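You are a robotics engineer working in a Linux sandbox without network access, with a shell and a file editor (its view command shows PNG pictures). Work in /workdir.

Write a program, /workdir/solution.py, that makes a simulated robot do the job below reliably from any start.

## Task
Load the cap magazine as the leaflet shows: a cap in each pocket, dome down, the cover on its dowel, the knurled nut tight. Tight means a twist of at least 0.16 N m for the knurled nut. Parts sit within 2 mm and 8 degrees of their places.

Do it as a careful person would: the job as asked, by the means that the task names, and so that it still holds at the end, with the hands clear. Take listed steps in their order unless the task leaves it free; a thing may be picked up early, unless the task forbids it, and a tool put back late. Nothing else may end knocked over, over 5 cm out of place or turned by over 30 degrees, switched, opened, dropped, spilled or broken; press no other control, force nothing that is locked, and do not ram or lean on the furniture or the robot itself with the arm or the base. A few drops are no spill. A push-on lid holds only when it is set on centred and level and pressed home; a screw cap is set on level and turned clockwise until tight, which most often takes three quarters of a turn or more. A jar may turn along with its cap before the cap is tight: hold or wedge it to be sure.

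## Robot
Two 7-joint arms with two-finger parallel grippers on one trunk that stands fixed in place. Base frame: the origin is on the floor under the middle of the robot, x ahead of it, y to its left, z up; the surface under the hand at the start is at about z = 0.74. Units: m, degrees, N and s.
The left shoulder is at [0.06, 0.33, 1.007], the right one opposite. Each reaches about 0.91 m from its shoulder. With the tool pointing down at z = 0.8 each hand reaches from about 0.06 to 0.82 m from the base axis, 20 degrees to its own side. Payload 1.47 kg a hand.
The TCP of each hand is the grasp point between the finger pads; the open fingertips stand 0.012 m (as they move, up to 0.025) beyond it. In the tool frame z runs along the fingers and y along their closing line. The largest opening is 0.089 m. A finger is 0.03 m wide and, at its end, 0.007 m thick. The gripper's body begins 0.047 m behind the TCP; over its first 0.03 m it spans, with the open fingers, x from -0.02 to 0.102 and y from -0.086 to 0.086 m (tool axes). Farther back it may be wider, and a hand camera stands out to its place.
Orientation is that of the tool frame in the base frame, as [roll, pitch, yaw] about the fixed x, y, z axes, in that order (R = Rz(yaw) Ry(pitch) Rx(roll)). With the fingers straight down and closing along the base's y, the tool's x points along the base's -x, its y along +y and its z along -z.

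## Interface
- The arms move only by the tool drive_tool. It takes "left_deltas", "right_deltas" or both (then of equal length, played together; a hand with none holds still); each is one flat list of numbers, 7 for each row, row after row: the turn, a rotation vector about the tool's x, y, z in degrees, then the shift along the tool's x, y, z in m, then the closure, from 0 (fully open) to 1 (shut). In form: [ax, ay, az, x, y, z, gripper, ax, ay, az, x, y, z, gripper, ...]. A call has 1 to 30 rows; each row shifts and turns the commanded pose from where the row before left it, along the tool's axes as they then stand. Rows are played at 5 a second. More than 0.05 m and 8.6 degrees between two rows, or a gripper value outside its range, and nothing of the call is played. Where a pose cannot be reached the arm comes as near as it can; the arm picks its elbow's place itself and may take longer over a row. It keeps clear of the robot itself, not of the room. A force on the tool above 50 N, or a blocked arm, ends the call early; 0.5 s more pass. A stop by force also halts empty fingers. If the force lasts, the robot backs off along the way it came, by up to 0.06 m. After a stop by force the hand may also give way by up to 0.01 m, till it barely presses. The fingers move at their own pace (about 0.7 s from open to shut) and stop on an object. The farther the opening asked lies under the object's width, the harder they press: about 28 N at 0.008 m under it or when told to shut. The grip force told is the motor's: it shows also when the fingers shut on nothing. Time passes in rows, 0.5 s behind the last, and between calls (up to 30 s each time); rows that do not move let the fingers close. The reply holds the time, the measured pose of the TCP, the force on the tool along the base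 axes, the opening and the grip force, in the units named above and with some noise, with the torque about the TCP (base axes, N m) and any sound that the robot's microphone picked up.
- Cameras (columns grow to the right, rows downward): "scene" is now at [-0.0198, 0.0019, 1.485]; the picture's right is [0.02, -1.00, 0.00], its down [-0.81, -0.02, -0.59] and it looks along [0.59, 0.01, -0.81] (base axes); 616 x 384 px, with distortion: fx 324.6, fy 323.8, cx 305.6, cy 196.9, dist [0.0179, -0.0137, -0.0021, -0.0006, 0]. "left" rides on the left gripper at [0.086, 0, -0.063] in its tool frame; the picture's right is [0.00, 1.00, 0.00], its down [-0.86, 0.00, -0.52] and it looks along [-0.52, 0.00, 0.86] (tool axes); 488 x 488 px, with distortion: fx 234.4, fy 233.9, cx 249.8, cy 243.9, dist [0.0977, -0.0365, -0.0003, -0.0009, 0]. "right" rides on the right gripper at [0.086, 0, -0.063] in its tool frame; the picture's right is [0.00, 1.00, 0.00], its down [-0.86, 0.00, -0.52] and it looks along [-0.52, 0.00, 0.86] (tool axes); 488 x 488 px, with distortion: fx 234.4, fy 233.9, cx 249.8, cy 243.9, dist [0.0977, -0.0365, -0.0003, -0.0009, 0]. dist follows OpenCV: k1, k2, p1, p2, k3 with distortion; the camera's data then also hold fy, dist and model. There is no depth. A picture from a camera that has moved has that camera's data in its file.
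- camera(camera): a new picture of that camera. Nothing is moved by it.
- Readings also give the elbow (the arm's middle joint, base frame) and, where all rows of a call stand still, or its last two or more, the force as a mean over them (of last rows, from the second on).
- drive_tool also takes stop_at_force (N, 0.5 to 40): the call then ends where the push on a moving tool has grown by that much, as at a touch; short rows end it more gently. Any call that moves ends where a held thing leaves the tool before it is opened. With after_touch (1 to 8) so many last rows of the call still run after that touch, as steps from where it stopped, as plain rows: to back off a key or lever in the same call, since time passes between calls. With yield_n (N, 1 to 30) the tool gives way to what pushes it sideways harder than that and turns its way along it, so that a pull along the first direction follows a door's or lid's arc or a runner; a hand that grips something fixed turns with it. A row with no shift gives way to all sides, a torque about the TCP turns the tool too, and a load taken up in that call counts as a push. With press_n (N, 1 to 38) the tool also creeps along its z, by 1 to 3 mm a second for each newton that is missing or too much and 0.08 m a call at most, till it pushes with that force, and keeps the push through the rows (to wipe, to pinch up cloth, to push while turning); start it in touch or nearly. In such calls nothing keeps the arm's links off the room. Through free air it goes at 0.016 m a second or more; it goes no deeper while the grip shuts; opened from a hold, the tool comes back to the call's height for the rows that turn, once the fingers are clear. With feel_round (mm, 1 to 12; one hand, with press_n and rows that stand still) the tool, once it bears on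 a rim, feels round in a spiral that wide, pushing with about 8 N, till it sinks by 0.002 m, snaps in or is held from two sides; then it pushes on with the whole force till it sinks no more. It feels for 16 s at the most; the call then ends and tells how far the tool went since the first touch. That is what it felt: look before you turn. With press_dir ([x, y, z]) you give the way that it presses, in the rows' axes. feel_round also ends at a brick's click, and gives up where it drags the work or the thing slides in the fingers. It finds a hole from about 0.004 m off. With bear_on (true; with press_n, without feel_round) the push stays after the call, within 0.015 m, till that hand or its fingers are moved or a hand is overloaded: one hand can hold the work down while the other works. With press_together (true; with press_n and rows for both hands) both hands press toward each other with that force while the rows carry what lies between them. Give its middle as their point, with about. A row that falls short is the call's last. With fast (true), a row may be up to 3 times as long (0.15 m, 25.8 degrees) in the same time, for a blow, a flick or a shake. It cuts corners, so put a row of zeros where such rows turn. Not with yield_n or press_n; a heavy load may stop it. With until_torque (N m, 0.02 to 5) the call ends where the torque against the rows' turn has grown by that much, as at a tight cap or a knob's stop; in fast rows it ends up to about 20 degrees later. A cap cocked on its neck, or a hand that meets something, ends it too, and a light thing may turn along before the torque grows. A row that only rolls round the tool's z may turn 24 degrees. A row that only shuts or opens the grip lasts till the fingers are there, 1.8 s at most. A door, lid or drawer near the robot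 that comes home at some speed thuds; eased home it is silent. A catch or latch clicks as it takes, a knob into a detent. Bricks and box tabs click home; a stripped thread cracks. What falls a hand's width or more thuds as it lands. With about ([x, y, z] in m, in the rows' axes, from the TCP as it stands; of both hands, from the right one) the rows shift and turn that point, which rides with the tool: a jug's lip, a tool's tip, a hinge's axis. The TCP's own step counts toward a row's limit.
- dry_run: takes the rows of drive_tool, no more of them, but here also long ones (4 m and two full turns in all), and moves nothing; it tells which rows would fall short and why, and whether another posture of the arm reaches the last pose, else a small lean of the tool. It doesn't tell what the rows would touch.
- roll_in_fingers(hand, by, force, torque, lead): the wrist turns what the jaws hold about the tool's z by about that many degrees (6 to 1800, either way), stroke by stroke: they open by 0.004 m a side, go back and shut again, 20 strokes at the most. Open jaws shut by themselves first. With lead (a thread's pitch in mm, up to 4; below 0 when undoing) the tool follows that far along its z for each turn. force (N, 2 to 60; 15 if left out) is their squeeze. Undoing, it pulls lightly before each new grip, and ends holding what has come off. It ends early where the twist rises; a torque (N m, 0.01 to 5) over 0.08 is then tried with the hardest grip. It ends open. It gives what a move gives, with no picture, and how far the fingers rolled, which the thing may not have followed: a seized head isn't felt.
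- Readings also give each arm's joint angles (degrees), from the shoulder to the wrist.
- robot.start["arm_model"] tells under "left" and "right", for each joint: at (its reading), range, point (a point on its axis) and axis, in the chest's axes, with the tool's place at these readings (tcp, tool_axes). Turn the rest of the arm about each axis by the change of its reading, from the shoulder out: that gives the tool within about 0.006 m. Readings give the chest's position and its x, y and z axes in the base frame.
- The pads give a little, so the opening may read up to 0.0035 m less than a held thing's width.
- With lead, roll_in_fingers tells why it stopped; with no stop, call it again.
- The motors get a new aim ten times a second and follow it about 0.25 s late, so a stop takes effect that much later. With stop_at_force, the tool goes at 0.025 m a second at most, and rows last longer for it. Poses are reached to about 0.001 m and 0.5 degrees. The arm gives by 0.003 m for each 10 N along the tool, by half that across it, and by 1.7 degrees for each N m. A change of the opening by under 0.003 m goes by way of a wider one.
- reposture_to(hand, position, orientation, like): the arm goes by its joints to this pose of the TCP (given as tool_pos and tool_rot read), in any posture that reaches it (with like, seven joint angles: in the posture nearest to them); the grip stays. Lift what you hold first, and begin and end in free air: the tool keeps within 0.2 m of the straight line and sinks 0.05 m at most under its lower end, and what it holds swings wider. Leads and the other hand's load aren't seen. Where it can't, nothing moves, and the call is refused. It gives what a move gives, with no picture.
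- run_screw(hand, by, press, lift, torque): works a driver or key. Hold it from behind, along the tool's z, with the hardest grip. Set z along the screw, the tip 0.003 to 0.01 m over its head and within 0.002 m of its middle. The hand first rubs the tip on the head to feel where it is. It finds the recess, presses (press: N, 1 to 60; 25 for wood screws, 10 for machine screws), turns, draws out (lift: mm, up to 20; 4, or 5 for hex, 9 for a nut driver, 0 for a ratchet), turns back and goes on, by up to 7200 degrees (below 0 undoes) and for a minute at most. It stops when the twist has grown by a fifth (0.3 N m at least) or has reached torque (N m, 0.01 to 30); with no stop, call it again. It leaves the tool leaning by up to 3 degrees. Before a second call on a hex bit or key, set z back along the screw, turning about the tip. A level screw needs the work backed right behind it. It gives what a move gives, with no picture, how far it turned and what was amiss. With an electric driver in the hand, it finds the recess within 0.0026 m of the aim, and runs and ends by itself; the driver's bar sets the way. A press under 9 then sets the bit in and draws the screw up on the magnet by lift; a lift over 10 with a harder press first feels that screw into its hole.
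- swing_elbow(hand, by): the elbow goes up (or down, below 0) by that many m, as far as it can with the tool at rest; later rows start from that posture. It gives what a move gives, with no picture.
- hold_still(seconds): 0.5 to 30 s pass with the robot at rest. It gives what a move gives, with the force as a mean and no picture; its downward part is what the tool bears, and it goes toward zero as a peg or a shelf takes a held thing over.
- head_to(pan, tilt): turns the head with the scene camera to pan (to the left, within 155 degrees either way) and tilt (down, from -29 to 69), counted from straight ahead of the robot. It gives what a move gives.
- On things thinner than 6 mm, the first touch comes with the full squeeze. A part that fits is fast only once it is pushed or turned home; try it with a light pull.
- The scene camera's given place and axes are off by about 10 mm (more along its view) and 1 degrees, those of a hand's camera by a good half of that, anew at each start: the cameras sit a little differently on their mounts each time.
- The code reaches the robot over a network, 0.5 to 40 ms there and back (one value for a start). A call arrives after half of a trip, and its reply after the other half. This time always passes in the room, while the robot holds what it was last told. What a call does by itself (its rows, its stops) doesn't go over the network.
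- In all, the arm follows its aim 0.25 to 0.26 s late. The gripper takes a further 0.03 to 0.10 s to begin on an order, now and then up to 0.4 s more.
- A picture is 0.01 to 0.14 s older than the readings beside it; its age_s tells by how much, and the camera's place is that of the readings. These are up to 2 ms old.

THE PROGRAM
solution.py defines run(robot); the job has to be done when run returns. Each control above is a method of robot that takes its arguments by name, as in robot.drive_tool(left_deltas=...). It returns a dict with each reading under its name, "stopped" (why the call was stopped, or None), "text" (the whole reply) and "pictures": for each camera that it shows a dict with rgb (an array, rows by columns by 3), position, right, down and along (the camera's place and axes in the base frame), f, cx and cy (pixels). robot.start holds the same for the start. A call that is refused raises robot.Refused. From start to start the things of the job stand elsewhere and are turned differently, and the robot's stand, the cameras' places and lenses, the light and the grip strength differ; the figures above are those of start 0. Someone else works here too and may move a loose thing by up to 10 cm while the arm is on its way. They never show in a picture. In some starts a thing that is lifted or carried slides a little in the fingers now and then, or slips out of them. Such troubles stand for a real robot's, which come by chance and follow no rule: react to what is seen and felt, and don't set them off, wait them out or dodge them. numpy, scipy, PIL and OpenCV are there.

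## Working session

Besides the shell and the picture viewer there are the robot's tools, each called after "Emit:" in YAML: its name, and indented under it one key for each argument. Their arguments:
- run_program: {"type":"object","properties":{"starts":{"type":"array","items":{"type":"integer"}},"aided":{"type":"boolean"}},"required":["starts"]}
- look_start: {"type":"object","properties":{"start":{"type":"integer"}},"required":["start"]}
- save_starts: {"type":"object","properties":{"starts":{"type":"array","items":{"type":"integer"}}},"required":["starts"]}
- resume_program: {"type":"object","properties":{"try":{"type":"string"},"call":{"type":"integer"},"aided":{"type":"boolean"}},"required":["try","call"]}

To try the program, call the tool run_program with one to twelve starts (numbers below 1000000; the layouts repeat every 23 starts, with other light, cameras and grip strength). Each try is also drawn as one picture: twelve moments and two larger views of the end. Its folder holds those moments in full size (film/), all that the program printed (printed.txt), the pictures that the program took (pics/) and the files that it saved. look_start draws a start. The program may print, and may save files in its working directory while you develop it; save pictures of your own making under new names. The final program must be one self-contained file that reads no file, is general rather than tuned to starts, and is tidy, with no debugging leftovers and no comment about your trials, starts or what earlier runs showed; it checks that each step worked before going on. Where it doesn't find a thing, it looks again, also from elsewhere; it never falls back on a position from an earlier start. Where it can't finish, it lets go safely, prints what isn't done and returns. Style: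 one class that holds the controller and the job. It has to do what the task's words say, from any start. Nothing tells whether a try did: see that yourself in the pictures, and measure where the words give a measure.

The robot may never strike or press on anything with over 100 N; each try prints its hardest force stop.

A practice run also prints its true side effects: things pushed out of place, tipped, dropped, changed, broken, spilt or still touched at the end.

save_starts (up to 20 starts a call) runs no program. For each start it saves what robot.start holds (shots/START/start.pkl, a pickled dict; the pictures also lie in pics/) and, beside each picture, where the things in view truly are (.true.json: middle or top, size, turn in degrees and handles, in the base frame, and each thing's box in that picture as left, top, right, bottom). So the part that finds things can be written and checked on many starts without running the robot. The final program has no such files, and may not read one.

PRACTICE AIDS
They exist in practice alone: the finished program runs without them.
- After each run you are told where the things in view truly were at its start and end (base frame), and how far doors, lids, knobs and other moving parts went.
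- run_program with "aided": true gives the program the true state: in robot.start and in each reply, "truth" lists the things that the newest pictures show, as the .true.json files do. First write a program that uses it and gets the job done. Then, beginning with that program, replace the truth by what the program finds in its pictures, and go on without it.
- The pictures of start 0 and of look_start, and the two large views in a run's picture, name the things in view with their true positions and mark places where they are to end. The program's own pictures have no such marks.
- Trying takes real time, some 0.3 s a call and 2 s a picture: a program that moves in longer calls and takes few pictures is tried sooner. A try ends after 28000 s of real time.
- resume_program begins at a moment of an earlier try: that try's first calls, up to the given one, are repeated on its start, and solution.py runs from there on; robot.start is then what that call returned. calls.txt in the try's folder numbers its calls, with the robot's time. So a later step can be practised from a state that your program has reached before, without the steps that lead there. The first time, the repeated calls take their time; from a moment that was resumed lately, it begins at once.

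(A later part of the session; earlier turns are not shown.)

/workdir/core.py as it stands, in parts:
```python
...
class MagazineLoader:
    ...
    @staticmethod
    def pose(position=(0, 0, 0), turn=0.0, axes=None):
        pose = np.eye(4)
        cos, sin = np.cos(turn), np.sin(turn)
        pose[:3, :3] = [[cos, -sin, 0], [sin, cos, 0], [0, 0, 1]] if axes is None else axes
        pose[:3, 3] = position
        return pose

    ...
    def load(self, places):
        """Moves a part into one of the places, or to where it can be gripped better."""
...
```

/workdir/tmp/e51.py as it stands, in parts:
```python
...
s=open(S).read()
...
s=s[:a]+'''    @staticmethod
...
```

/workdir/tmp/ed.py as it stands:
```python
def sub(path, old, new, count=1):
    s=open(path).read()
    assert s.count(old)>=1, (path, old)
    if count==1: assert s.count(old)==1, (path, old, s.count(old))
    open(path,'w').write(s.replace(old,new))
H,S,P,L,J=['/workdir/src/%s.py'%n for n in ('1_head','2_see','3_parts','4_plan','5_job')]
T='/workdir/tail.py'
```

```bash
cd /workdir/tmp && cat > ck.py <<'E'
# pocket sheet and picture sequence of a clean run: ck.py PREFIX x,y x,y ...
import sys, glob, json, os, numpy as np, cv2
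pre=sys.argv[1]; places=[tuple(map(float,a.split(','))) for a in sys.argv[2:]]
ims=[]; ends=[]
def proj(d,p):
    R=np.array([d['right'],d['down'],d['along']]); q=(np.atleast_2d(p)-d['position'])@R.T
    K=np.array([[d['f'],0,d['cx']],[0,d['fy'],d['cy']],[0,0,1]])
    return cv2.projectPoints(q,np.zeros(3),np.zeros(3),K,np.array(d['dist'],float))[0][:,0]
for run,(x,y) in zip(sorted(glob.glob('/workdir/runs/%s*'%pre),key=lambda r:int(r.split('start')[1])),places):
    fs=[f for f in sorted(glob.glob(run+'/pics/*.json')) if not os.path.basename(f).startswith('000')]
    seq=[];best=None
    for f in fs[23:]:
        d=json.load(open(f)); p=np.array(d['position']); a=np.array(d['along'])
        v=np.array([x,y,0.782])-p; dist=np.linalg.norm(v)
        pocket=abs(dist-0.17)<0.012 and v@a/dist>0.995
        if pocket: best=f
        seq.append('%s%s:%d%s'%(os.path.basename(f)[:3],os.path.basename(f)[4],round((p[2]-.74)*100),'P'*bool(pocket)))
    print(os.path.basename(run),' '.join(s for s in seq if s.endswith('P') or int(s.split(':')[1])>21))
    for f,out,z,h in ((best,ims,.79,95),(fs[-1],ends,.81,150)):
        d=json.load(open(f)); im=cv2.imread(f[:-4]+'png'); c=proj(d,[x,y,z])[0].astype(int)
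        a=cv2.resize(im[max(c[1]-h,0):c[1]+h,max(c[0]-h,0):c[0]+h],(300,300),interpolation=cv2.INTER_CUBIC)
        cv2.putText(a,os.path.basename(run)[4:]+' '+os.path.basename(f)[:3],(4,16),0,.55,(0,255,255),2); out.append(a)
for name,L in (('o.png',ims),('o2.png',ends)):
    while len(L)%4: L.append(L[0]*0)
    cv2.imwrite(name,np.vstack([np.hstack(L[k:k+4]) for k in range(0,len(L),4)]))
E
python3 ck.py 028 .625,-.05 .625,.1 .625,.1 .575,-.1 .625,0 .575,.05 .575,.05 .575,.05 .575,.05 .575,-.05 .575,-.1 .575,-.05
```

```text
028_start57 077l:23 087l:21P 118r:22 173r:22 194r:22 218r:20P 220r:20P 344r:20P 346r:20P 359r:28 361r:28 377r:20P 379r:20P 398r:20P 407r:19P 423l:20P
028_start58 090l:19P 313l:20P 316l:20P 327l:20P 336l:19P 369l:20P
028_start59 089l:19P 177l:23 226l:20P 229l:20P 293l:28 295l:28 304l:20P 306l:20P 385l:20P 388l:20P 399l:22 421l:20P
028_start60 087l:19P 092r:22 300r:20P 302r:20P 320l:20P 330l:19P 345r:20P
028_start61 100l:19P 105r:22 296r:20P 298r:20P 318l:20P 323l:19P 326l:22 359l:20P
028_start62 085l:19P 120l:22 307l:20P 310l:20P 327l:20P 333l:19P 350l:20P
028_start63 098l:19P 323l:20P 326l:20P 343l:20P 352l:19P 358r:22 394r:19P
028_start64 097l:19P 329l:20P 331l:20P 345l:20P 354l:19P 368l:20P
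028_start65 092l:19P 287l:20P 289l:20P 302l:20P 312l:19P 329r:20P
028_start66 098l:19P 103r:22 206r:28 208r:28 217r:20P 219r:20P 384r:20P 386r:20P 403l:20P 412l:19P 449r:20P
028_start67 085l:19P 244r:28 246r:28 255r:20P 258r:20P 339r:28 341r:28 349r:20P 352r:20P 376r:20P 378r:20P 393l:20P 398l:19P 415r:20P
028_start68 090l:19P 308r:20P 311r:20P 330l:20P 337l:19P 342l:22 382l:20P
```

View /workdir/tmp/o.png

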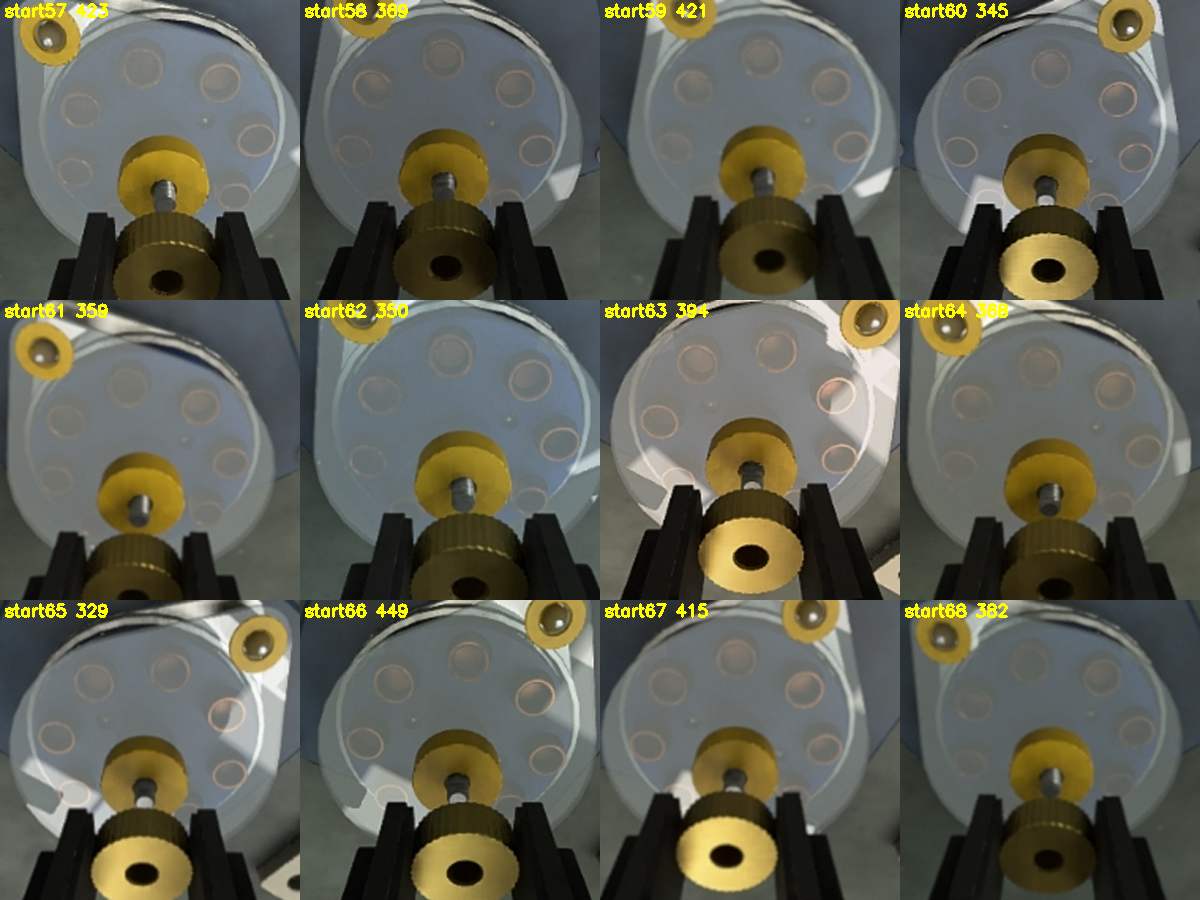

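View /workdir/tmp/o2.png

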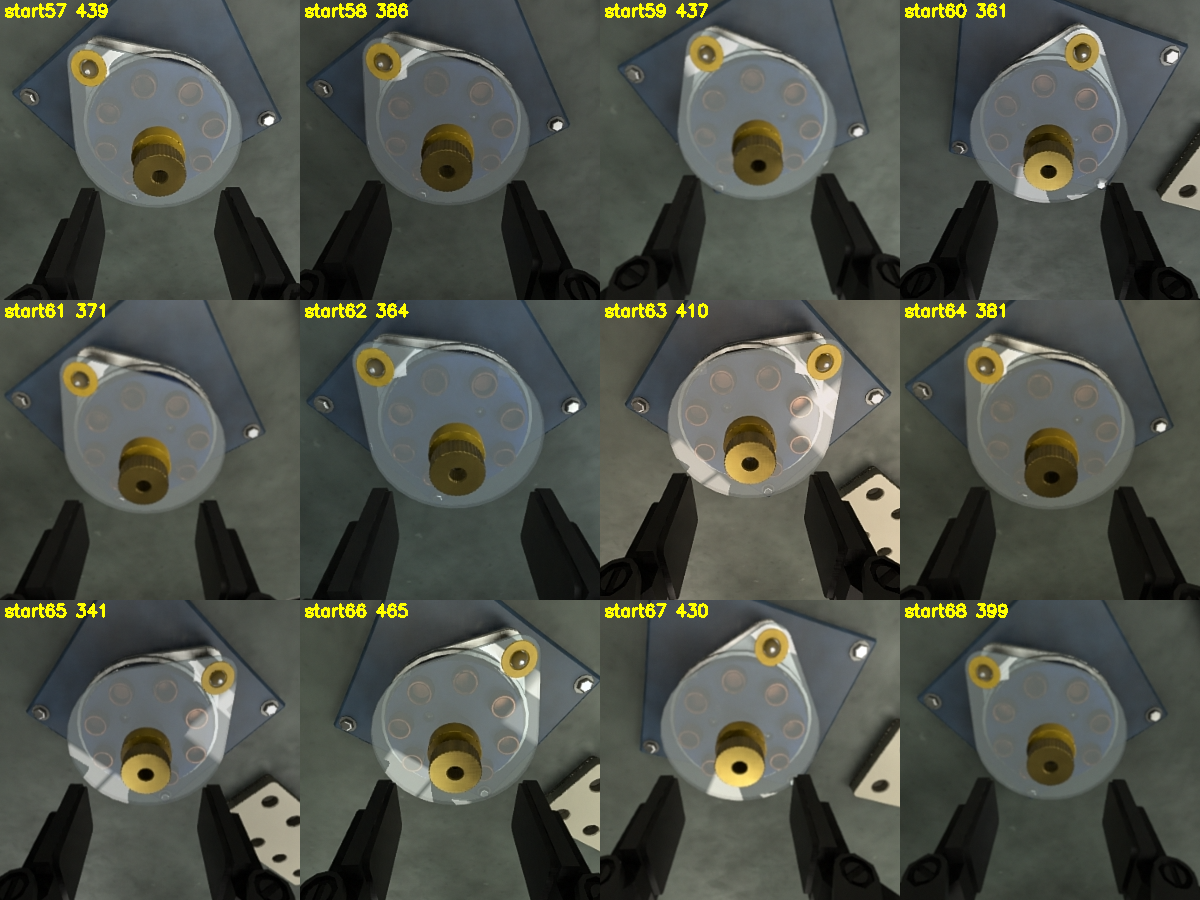

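```bash
cd /workdir/tmp && python3 - <<'E'
import sys; sys.path.insert(0,'.')
from ed import sub
sub('ck.py',"        if pocket: best=f\n","        if pocket and seq and seq[-1].endswith('P') and int(os.path.basename(f)[:3])-int(seq[-1][:3])<5: best=f\n")
E
python3 ck.py 028 .625,-.05 .625,.1 .625,.1 .575,-.1 .625,0 .575,.05 .575,.05 .575,.05 .575,.05 .575,-.05 .575,-.1 .575,-.05 >/dev/null
cat > ex.py <<'E'
import sys, glob, os, cv2, numpy as np
rows=[]
for a in sys.argv[1:]:
    run,n=a.split(':'); fs=sorted(glob.glob('/workdir/runs/%s/pics/*.png'%run)); k=[i for i,f in enumerate(fs) if os.path.basename(f).startswith(n)][0]
    row=[]
    for f in fs[k-2:k+4]:
        im=cv2.resize(cv2.imread(f),(300,300),interpolation=cv2.INTER_AREA); cv2.putText(im,run[4:]+' '+os.path.basename(f)[:5],(4,16),0,.55,(0,255,255),2); row.append(im)
    rows.append(np.hstack(row))
cv2.imwrite('o2.png',np.vstack(rows))
E
python3 ex.py 028_start57:359 028_start59:293 028_start66:206 028_start67:244 028_start67:339
```

```text
(no output)
```

View /workdir/tmp/o.png

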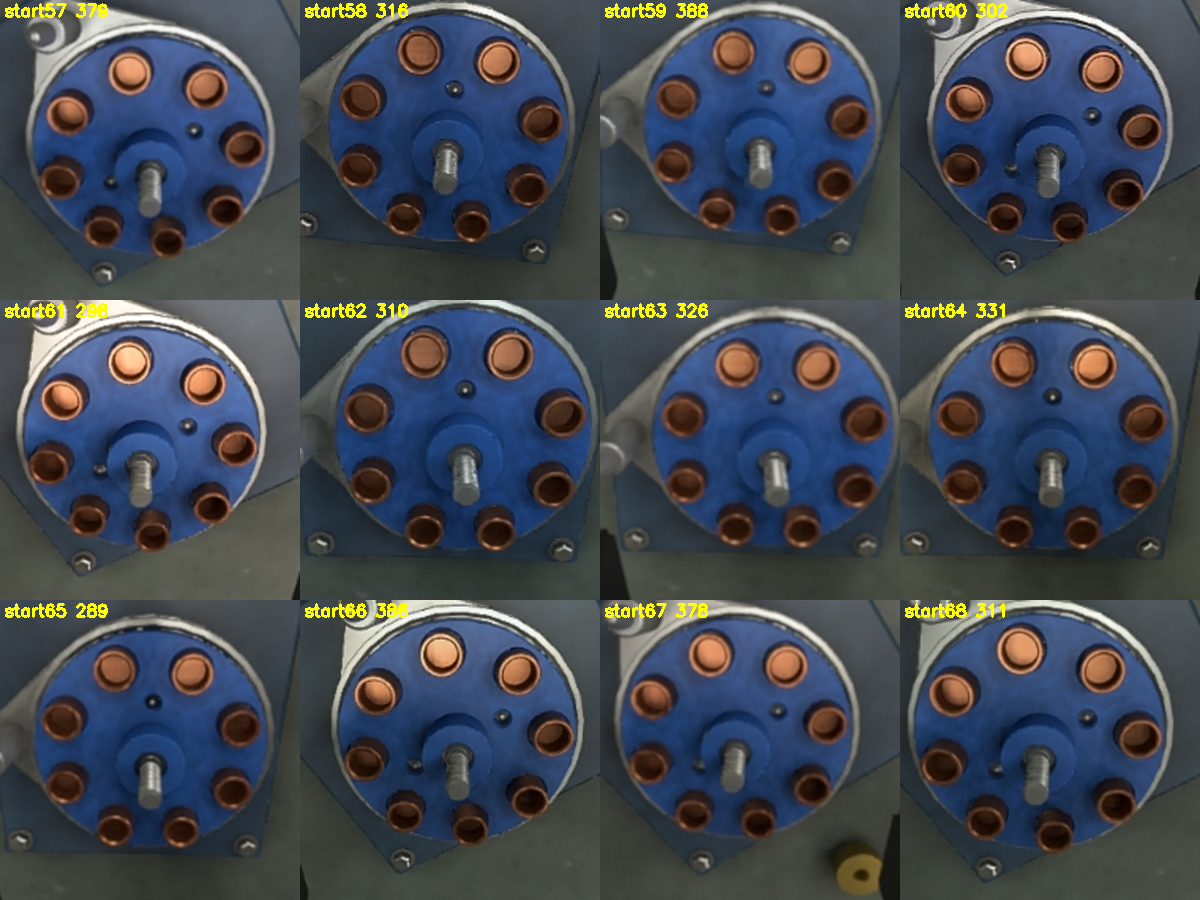

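View /workdir/tmp/o2.png

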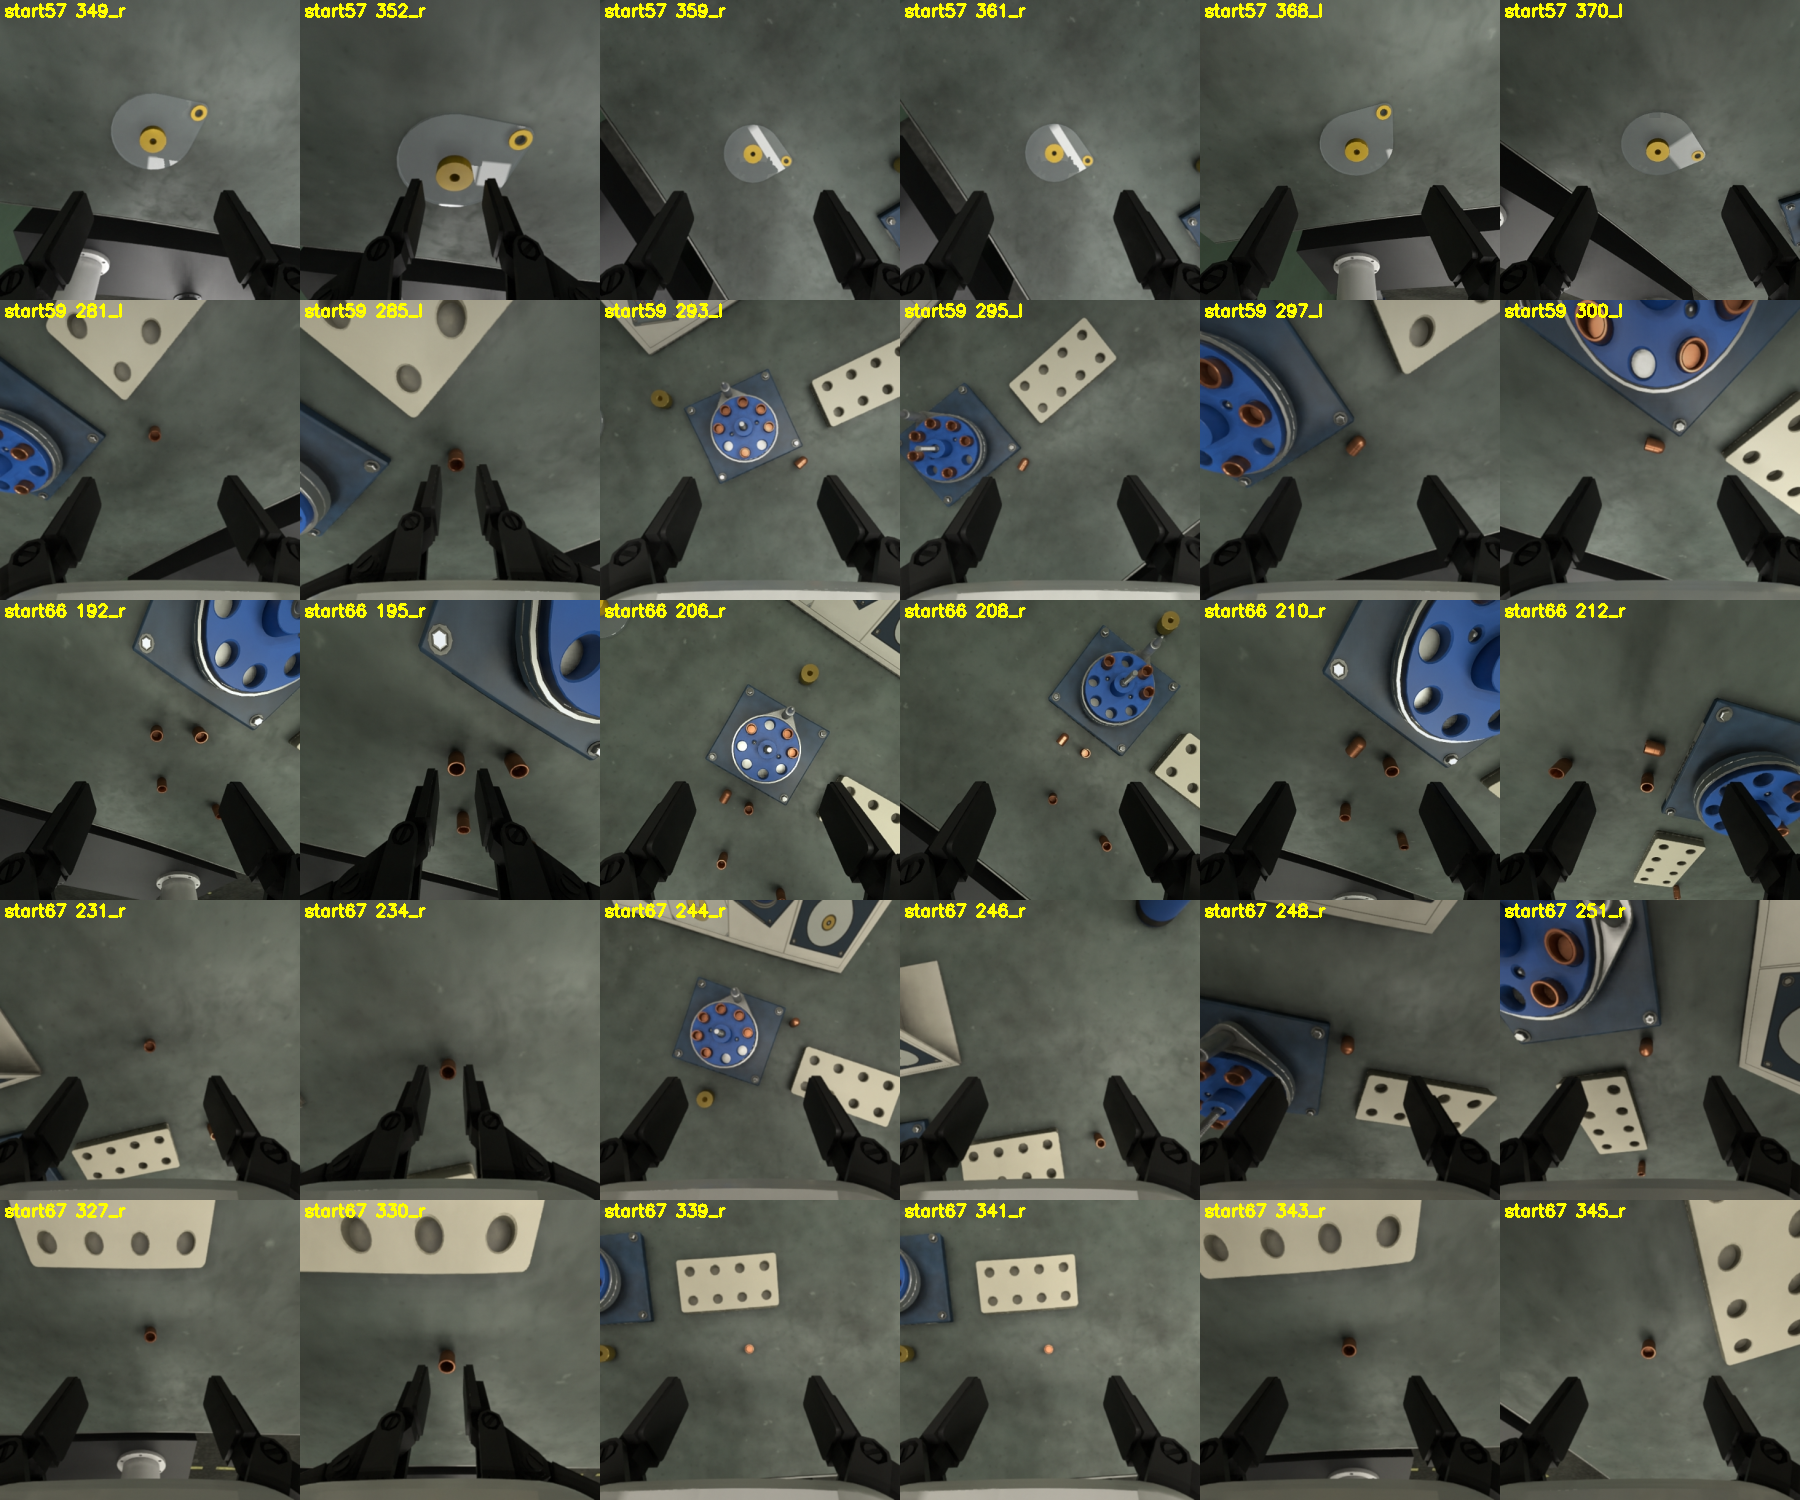

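```bash
cd /workdir/tmp && python3 - <<'E'
import glob, json, os, numpy as np
for s in (57,58,59,61,63,66,67,68):
    fs=[f for f in sorted(glob.glob('/workdir/runs/028_start%d/pics/*.json'%s)) if not os.path.basename(f).startswith('000')][23:]
    out=[]
    for f in fs:
        d=json.load(open(f)); out.append('%s%s:%d'%(os.path.basename(f)[:3],os.path.basename(f)[4],round((d['position'][2]-.74)*100)))
    print(s,' '.join(out))
E
```

```text
57 066l:21 069l:15 077l:23 087l:21 091l:21 094l:15 103l:18 113l:19 118r:22 122r:16 134r:19 143r:21 147r:21 151r:15 159r:18 169r:19 173r:22 176r:17 185r:20 194r:22 198r:18 201r:13 204r:18 206r:17 209r:18 211r:18 213r:17 215r:17 218r:20 220r:20 222r:19 225r:13 235r:16 244r:18 248r:19 251r:13 258r:16 268r:17 271r:19 274r:13 285r:17 291r:17 294r:14 298r:8 320r:19 323r:13 332r:17 341r:17 344r:20 346r:20 349r:18 352r:12 359r:28 361r:28 368l:20 370l:20 372l:20 377r:20 379r:20 381r:18 384r:12 398r:20 407r:19 411l:18 414l:12 423l:20 439l:21
58 066l:20 069l:14 080l:21 090l:19 094l:19 097l:13 108l:17 117l:17 122r:21 126r:15 137r:18 144r:19 148r:20 151r:15 159r:18 168r:19 174l:19 177l:13 187l:17 197l:17 200l:19 203l:13 214l:16 224l:17 230r:19 233r:13 241r:16 251r:17 257l:19 260l:13 272l:16 281l:17 287r:21 290r:15 298r:18 308r:19 313l:20 316l:20 318l:18 321l:12 327l:20 336l:19 339l:21 342l:15 360l:18 363l:12 369l:20 386l:21
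59 066l:20 069l:14 079l:21 089l:19 093l:21 096l:15 111l:18 121l:19 124l:19 127l:13 140l:17 149l:17 153l:21 156l:15 164l:19 174l:19 177l:23 180l:17 187l:21 197l:21 203r:21 206r:14 209r:18 211r:17 214r:17 216r:18 218r:17 220r:17 226l:20 229l:20 231l:19 234l:13 240l:16 250l:17 255r:21 258r:15 266r:18 276r:19 281l:19 285l:13 293l:28 295l:28 297l:15 300l:15 302l:15 304l:20 306l:20 312r:21 315r:15 322r:18 332r:19 335r:14 338r:8 363l:19 367l:13 373l:17 382l:18 385l:20 388l:20 390l:20 393l:14 399l:22 408l:21 412l:18 415l:12 421l:20 437l:21
61 068r:15 071r:15 073r:15 078l:19 082l:14 090l:21 100l:19 105r:22 109r:16 115r:20 125r:21 129r:19 132r:13 140r:16 149r:17 155l:19 158l:13 167l:16 174l:17 177l:19 180l:13 188l:17 197l:17 201l:19 204l:13 210l:17 220l:17 223l:19 227l:13 234l:16 244l:17 247l:19 250l:13 257l:16 266l:17 272r:19 275r:13 283r:16 293r:17 296r:20 298r:20 304l:18 307l:12 318l:20 323l:19 326l:22 329l:16 349l:18 352l:12 359l:20 371l:21
63 067l:19 070l:14 088l:21 098l:19 102l:19 105l:13 112l:16 122l:18 125l:18 128l:20 130l:16 133l:21 136l:15 149l:18 159l:19 164r:18 167r:13 176r:16 186r:17 189r:17 191r:17 194r:17 196r:19 199r:13 209r:16 219r:17 222r:19 225r:13 237r:16 246r:17 249r:19 252r:13 261r:16 270r:17 273r:19 276r:13 285r:16 294r:17 298r:18 301r:13 308r:16 318r:17 323l:20 326l:20 328l:18 331l:12 343l:20 352l:19 358r:22 361r:16 381r:18 384r:12 394r:19 410r:21
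66 069l:19 072l:13 085l:21 098l:19 103r:22 107r:16 118r:20 130r:21 133r:19 137r:13 151r:16 160r:17 164r:19 167r:13 179r:16 188r:17 192r:19 195r:13 206r:28 208r:28 210r:15 212r:15 215r:15 217r:20 219r:20 222r:19 225r:13 235r:16 245r:17 248r:19 251r:13 264r:16 269r:17 273r:19 276r:13 284r:17 294r:17 298r:19 301r:13 312r:17 321r:17 328l:14 331l:8 354l:19 357l:13 369l:17 378l:17 384r:20 386r:20 391l:18 394l:12 403l:20 412l:19 417r:20 420r:14 437r:18 440r:12 449r:20 465r:21
67 066l:20 069l:13 078l:21 085l:19 090r:17 094r:11 101r:15 111r:16 114r:19 117r:13 125r:16 132r:17 136r:19 139r:13 147r:16 156r:17 160r:19 163r:13 172r:17 181r:17 185r:19 188r:13 195r:16 205r:17 208r:19 212r:13 222r:16 228r:17 231r:21 234r:15 244r:28 246r:28 248r:15 251r:15 253r:15 255r:20 258r:20 260r:19 263r:13 271r:17 277r:17 280r:15 283r:9 305r:14 308r:8 327r:19 330r:13 339r:28 341r:28 343r:15 345r:15 347r:15 349r:20 352r:20 354r:19 357r:13 363r:16 373r:17 376r:20 378r:20 383l:18 386l:12 393l:20 398l:19 403r:18 406r:12 415r:20 430r:21
68 066l:20 069l:13 080l:21 090l:19 094l:21 097l:15 105l:18 115l:19 121r:21 125r:15 136r:18 146r:19 150r:19 153r:13 167r:16 173r:18 176r:19 180r:13 191r:16 200r:17 204r:19 207r:13 216r:16 226r:17 229r:19 233r:13 241r:16 251r:17 254r:19 257r:13 272r:16 282r:17 285r:19 288r:13 300r:17 305r:18 308r:20 311r:20 316l:18 319l:12 330l:20 337l:19 342l:22 345l:16 367l:18 370l:12 382l:20 399l:21
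```

```bash
cd /workdir/tmp && python3 ex.py 028_start57:201 028_start57:211 028_start59:209 028_start59:218 028_start61:073 028_start63:128 028_start63:191
```

```text
(no output)
```

View /workdir/tmp/o2.png

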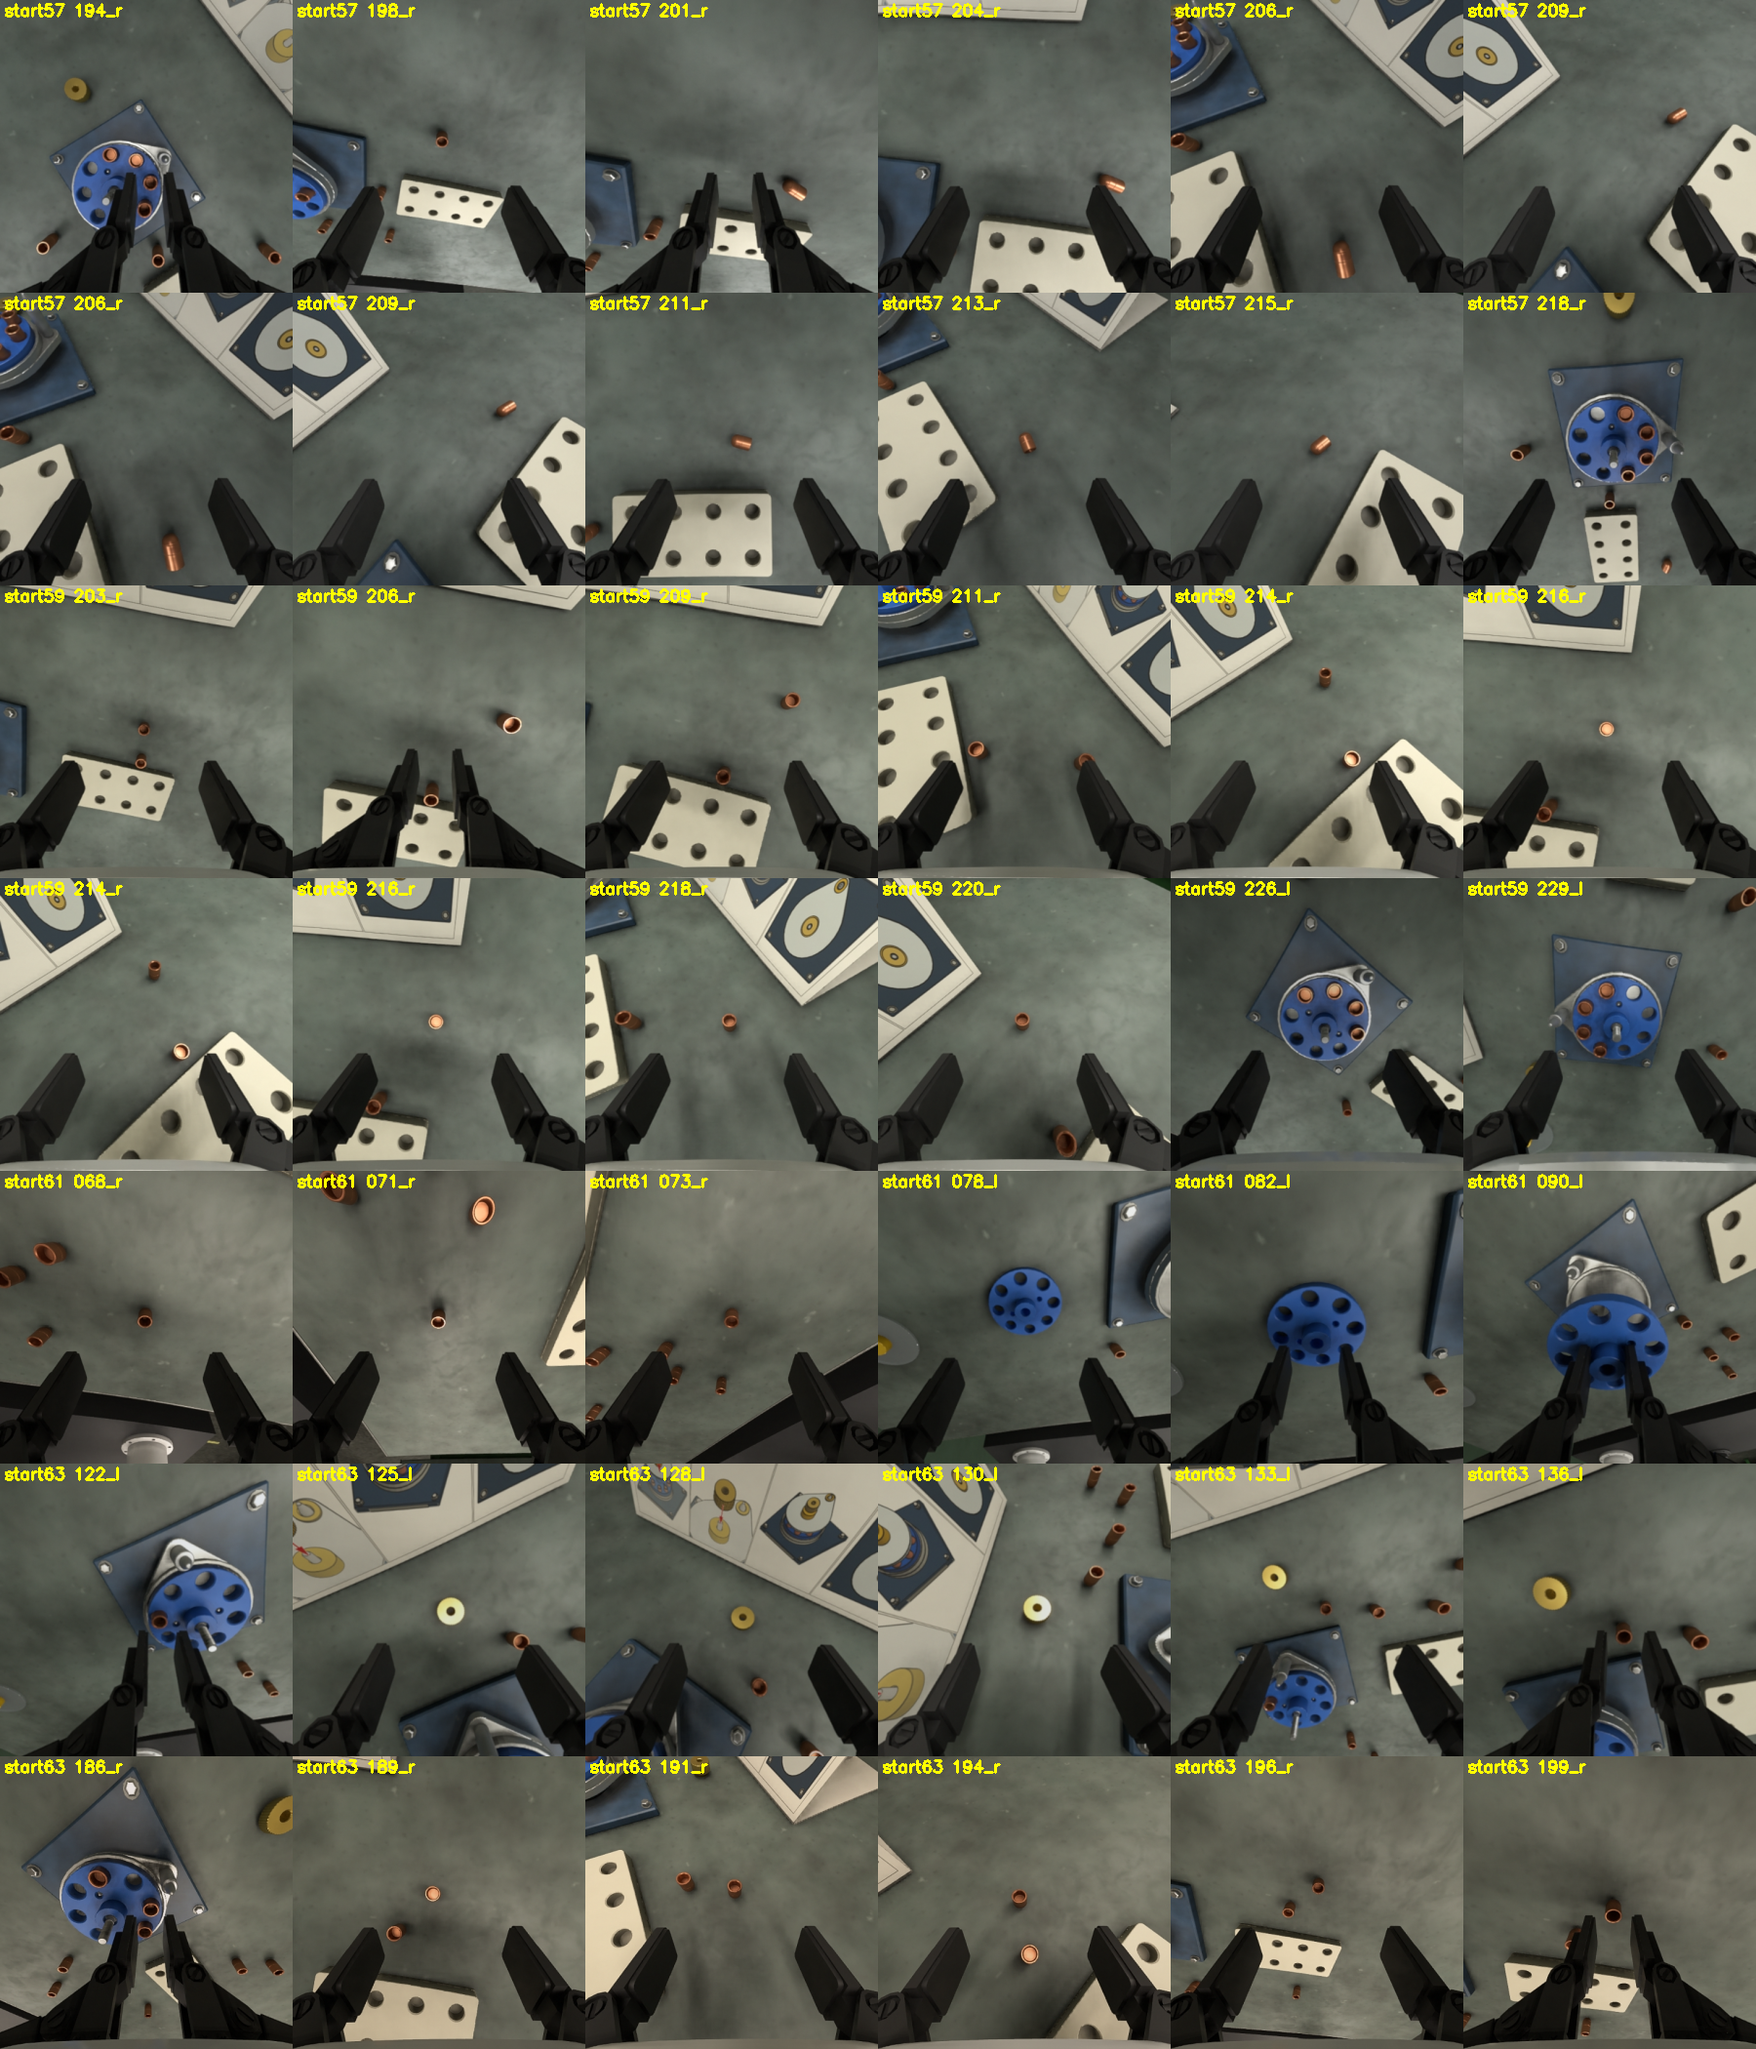

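```bash
cd /workdir && md5sum solution.py runs/028_start57/solution.py runs/028_start68/solution.py && tail -n 22 solution.py
```

```text
10a237f948aea3c53480209e1637e770  solution.py
10a237f948aea3c53480209e1637e770  runs/028_start57/solution.py
10a237f948aea3c53480209e1637e770  runs/028_start68/solution.py

    def withdraw(self):
        if self.held:
            self.put_aside()
        for hand in HANDS:
            self.park(hand)

    def run(self):
        trouble = None
        for stage in (self.work, self.withdraw):
            try:
                stage()
            except (RuntimeError, ValueError, cv2.error, self.robot.Refused) as error:
                trouble = trouble or error
        undone = [self.kind_for(place) for step in STEPS for place in step if place not in self.seated]
        if undone:
            print('Not done (%s): %s' % (trouble, ', '.join('%d %s' % (undone.count(kind), kind)
                                                            for kind in PARTS if kind in undone)))


def run(robot):
    MagazineLoader(robot).run()
```

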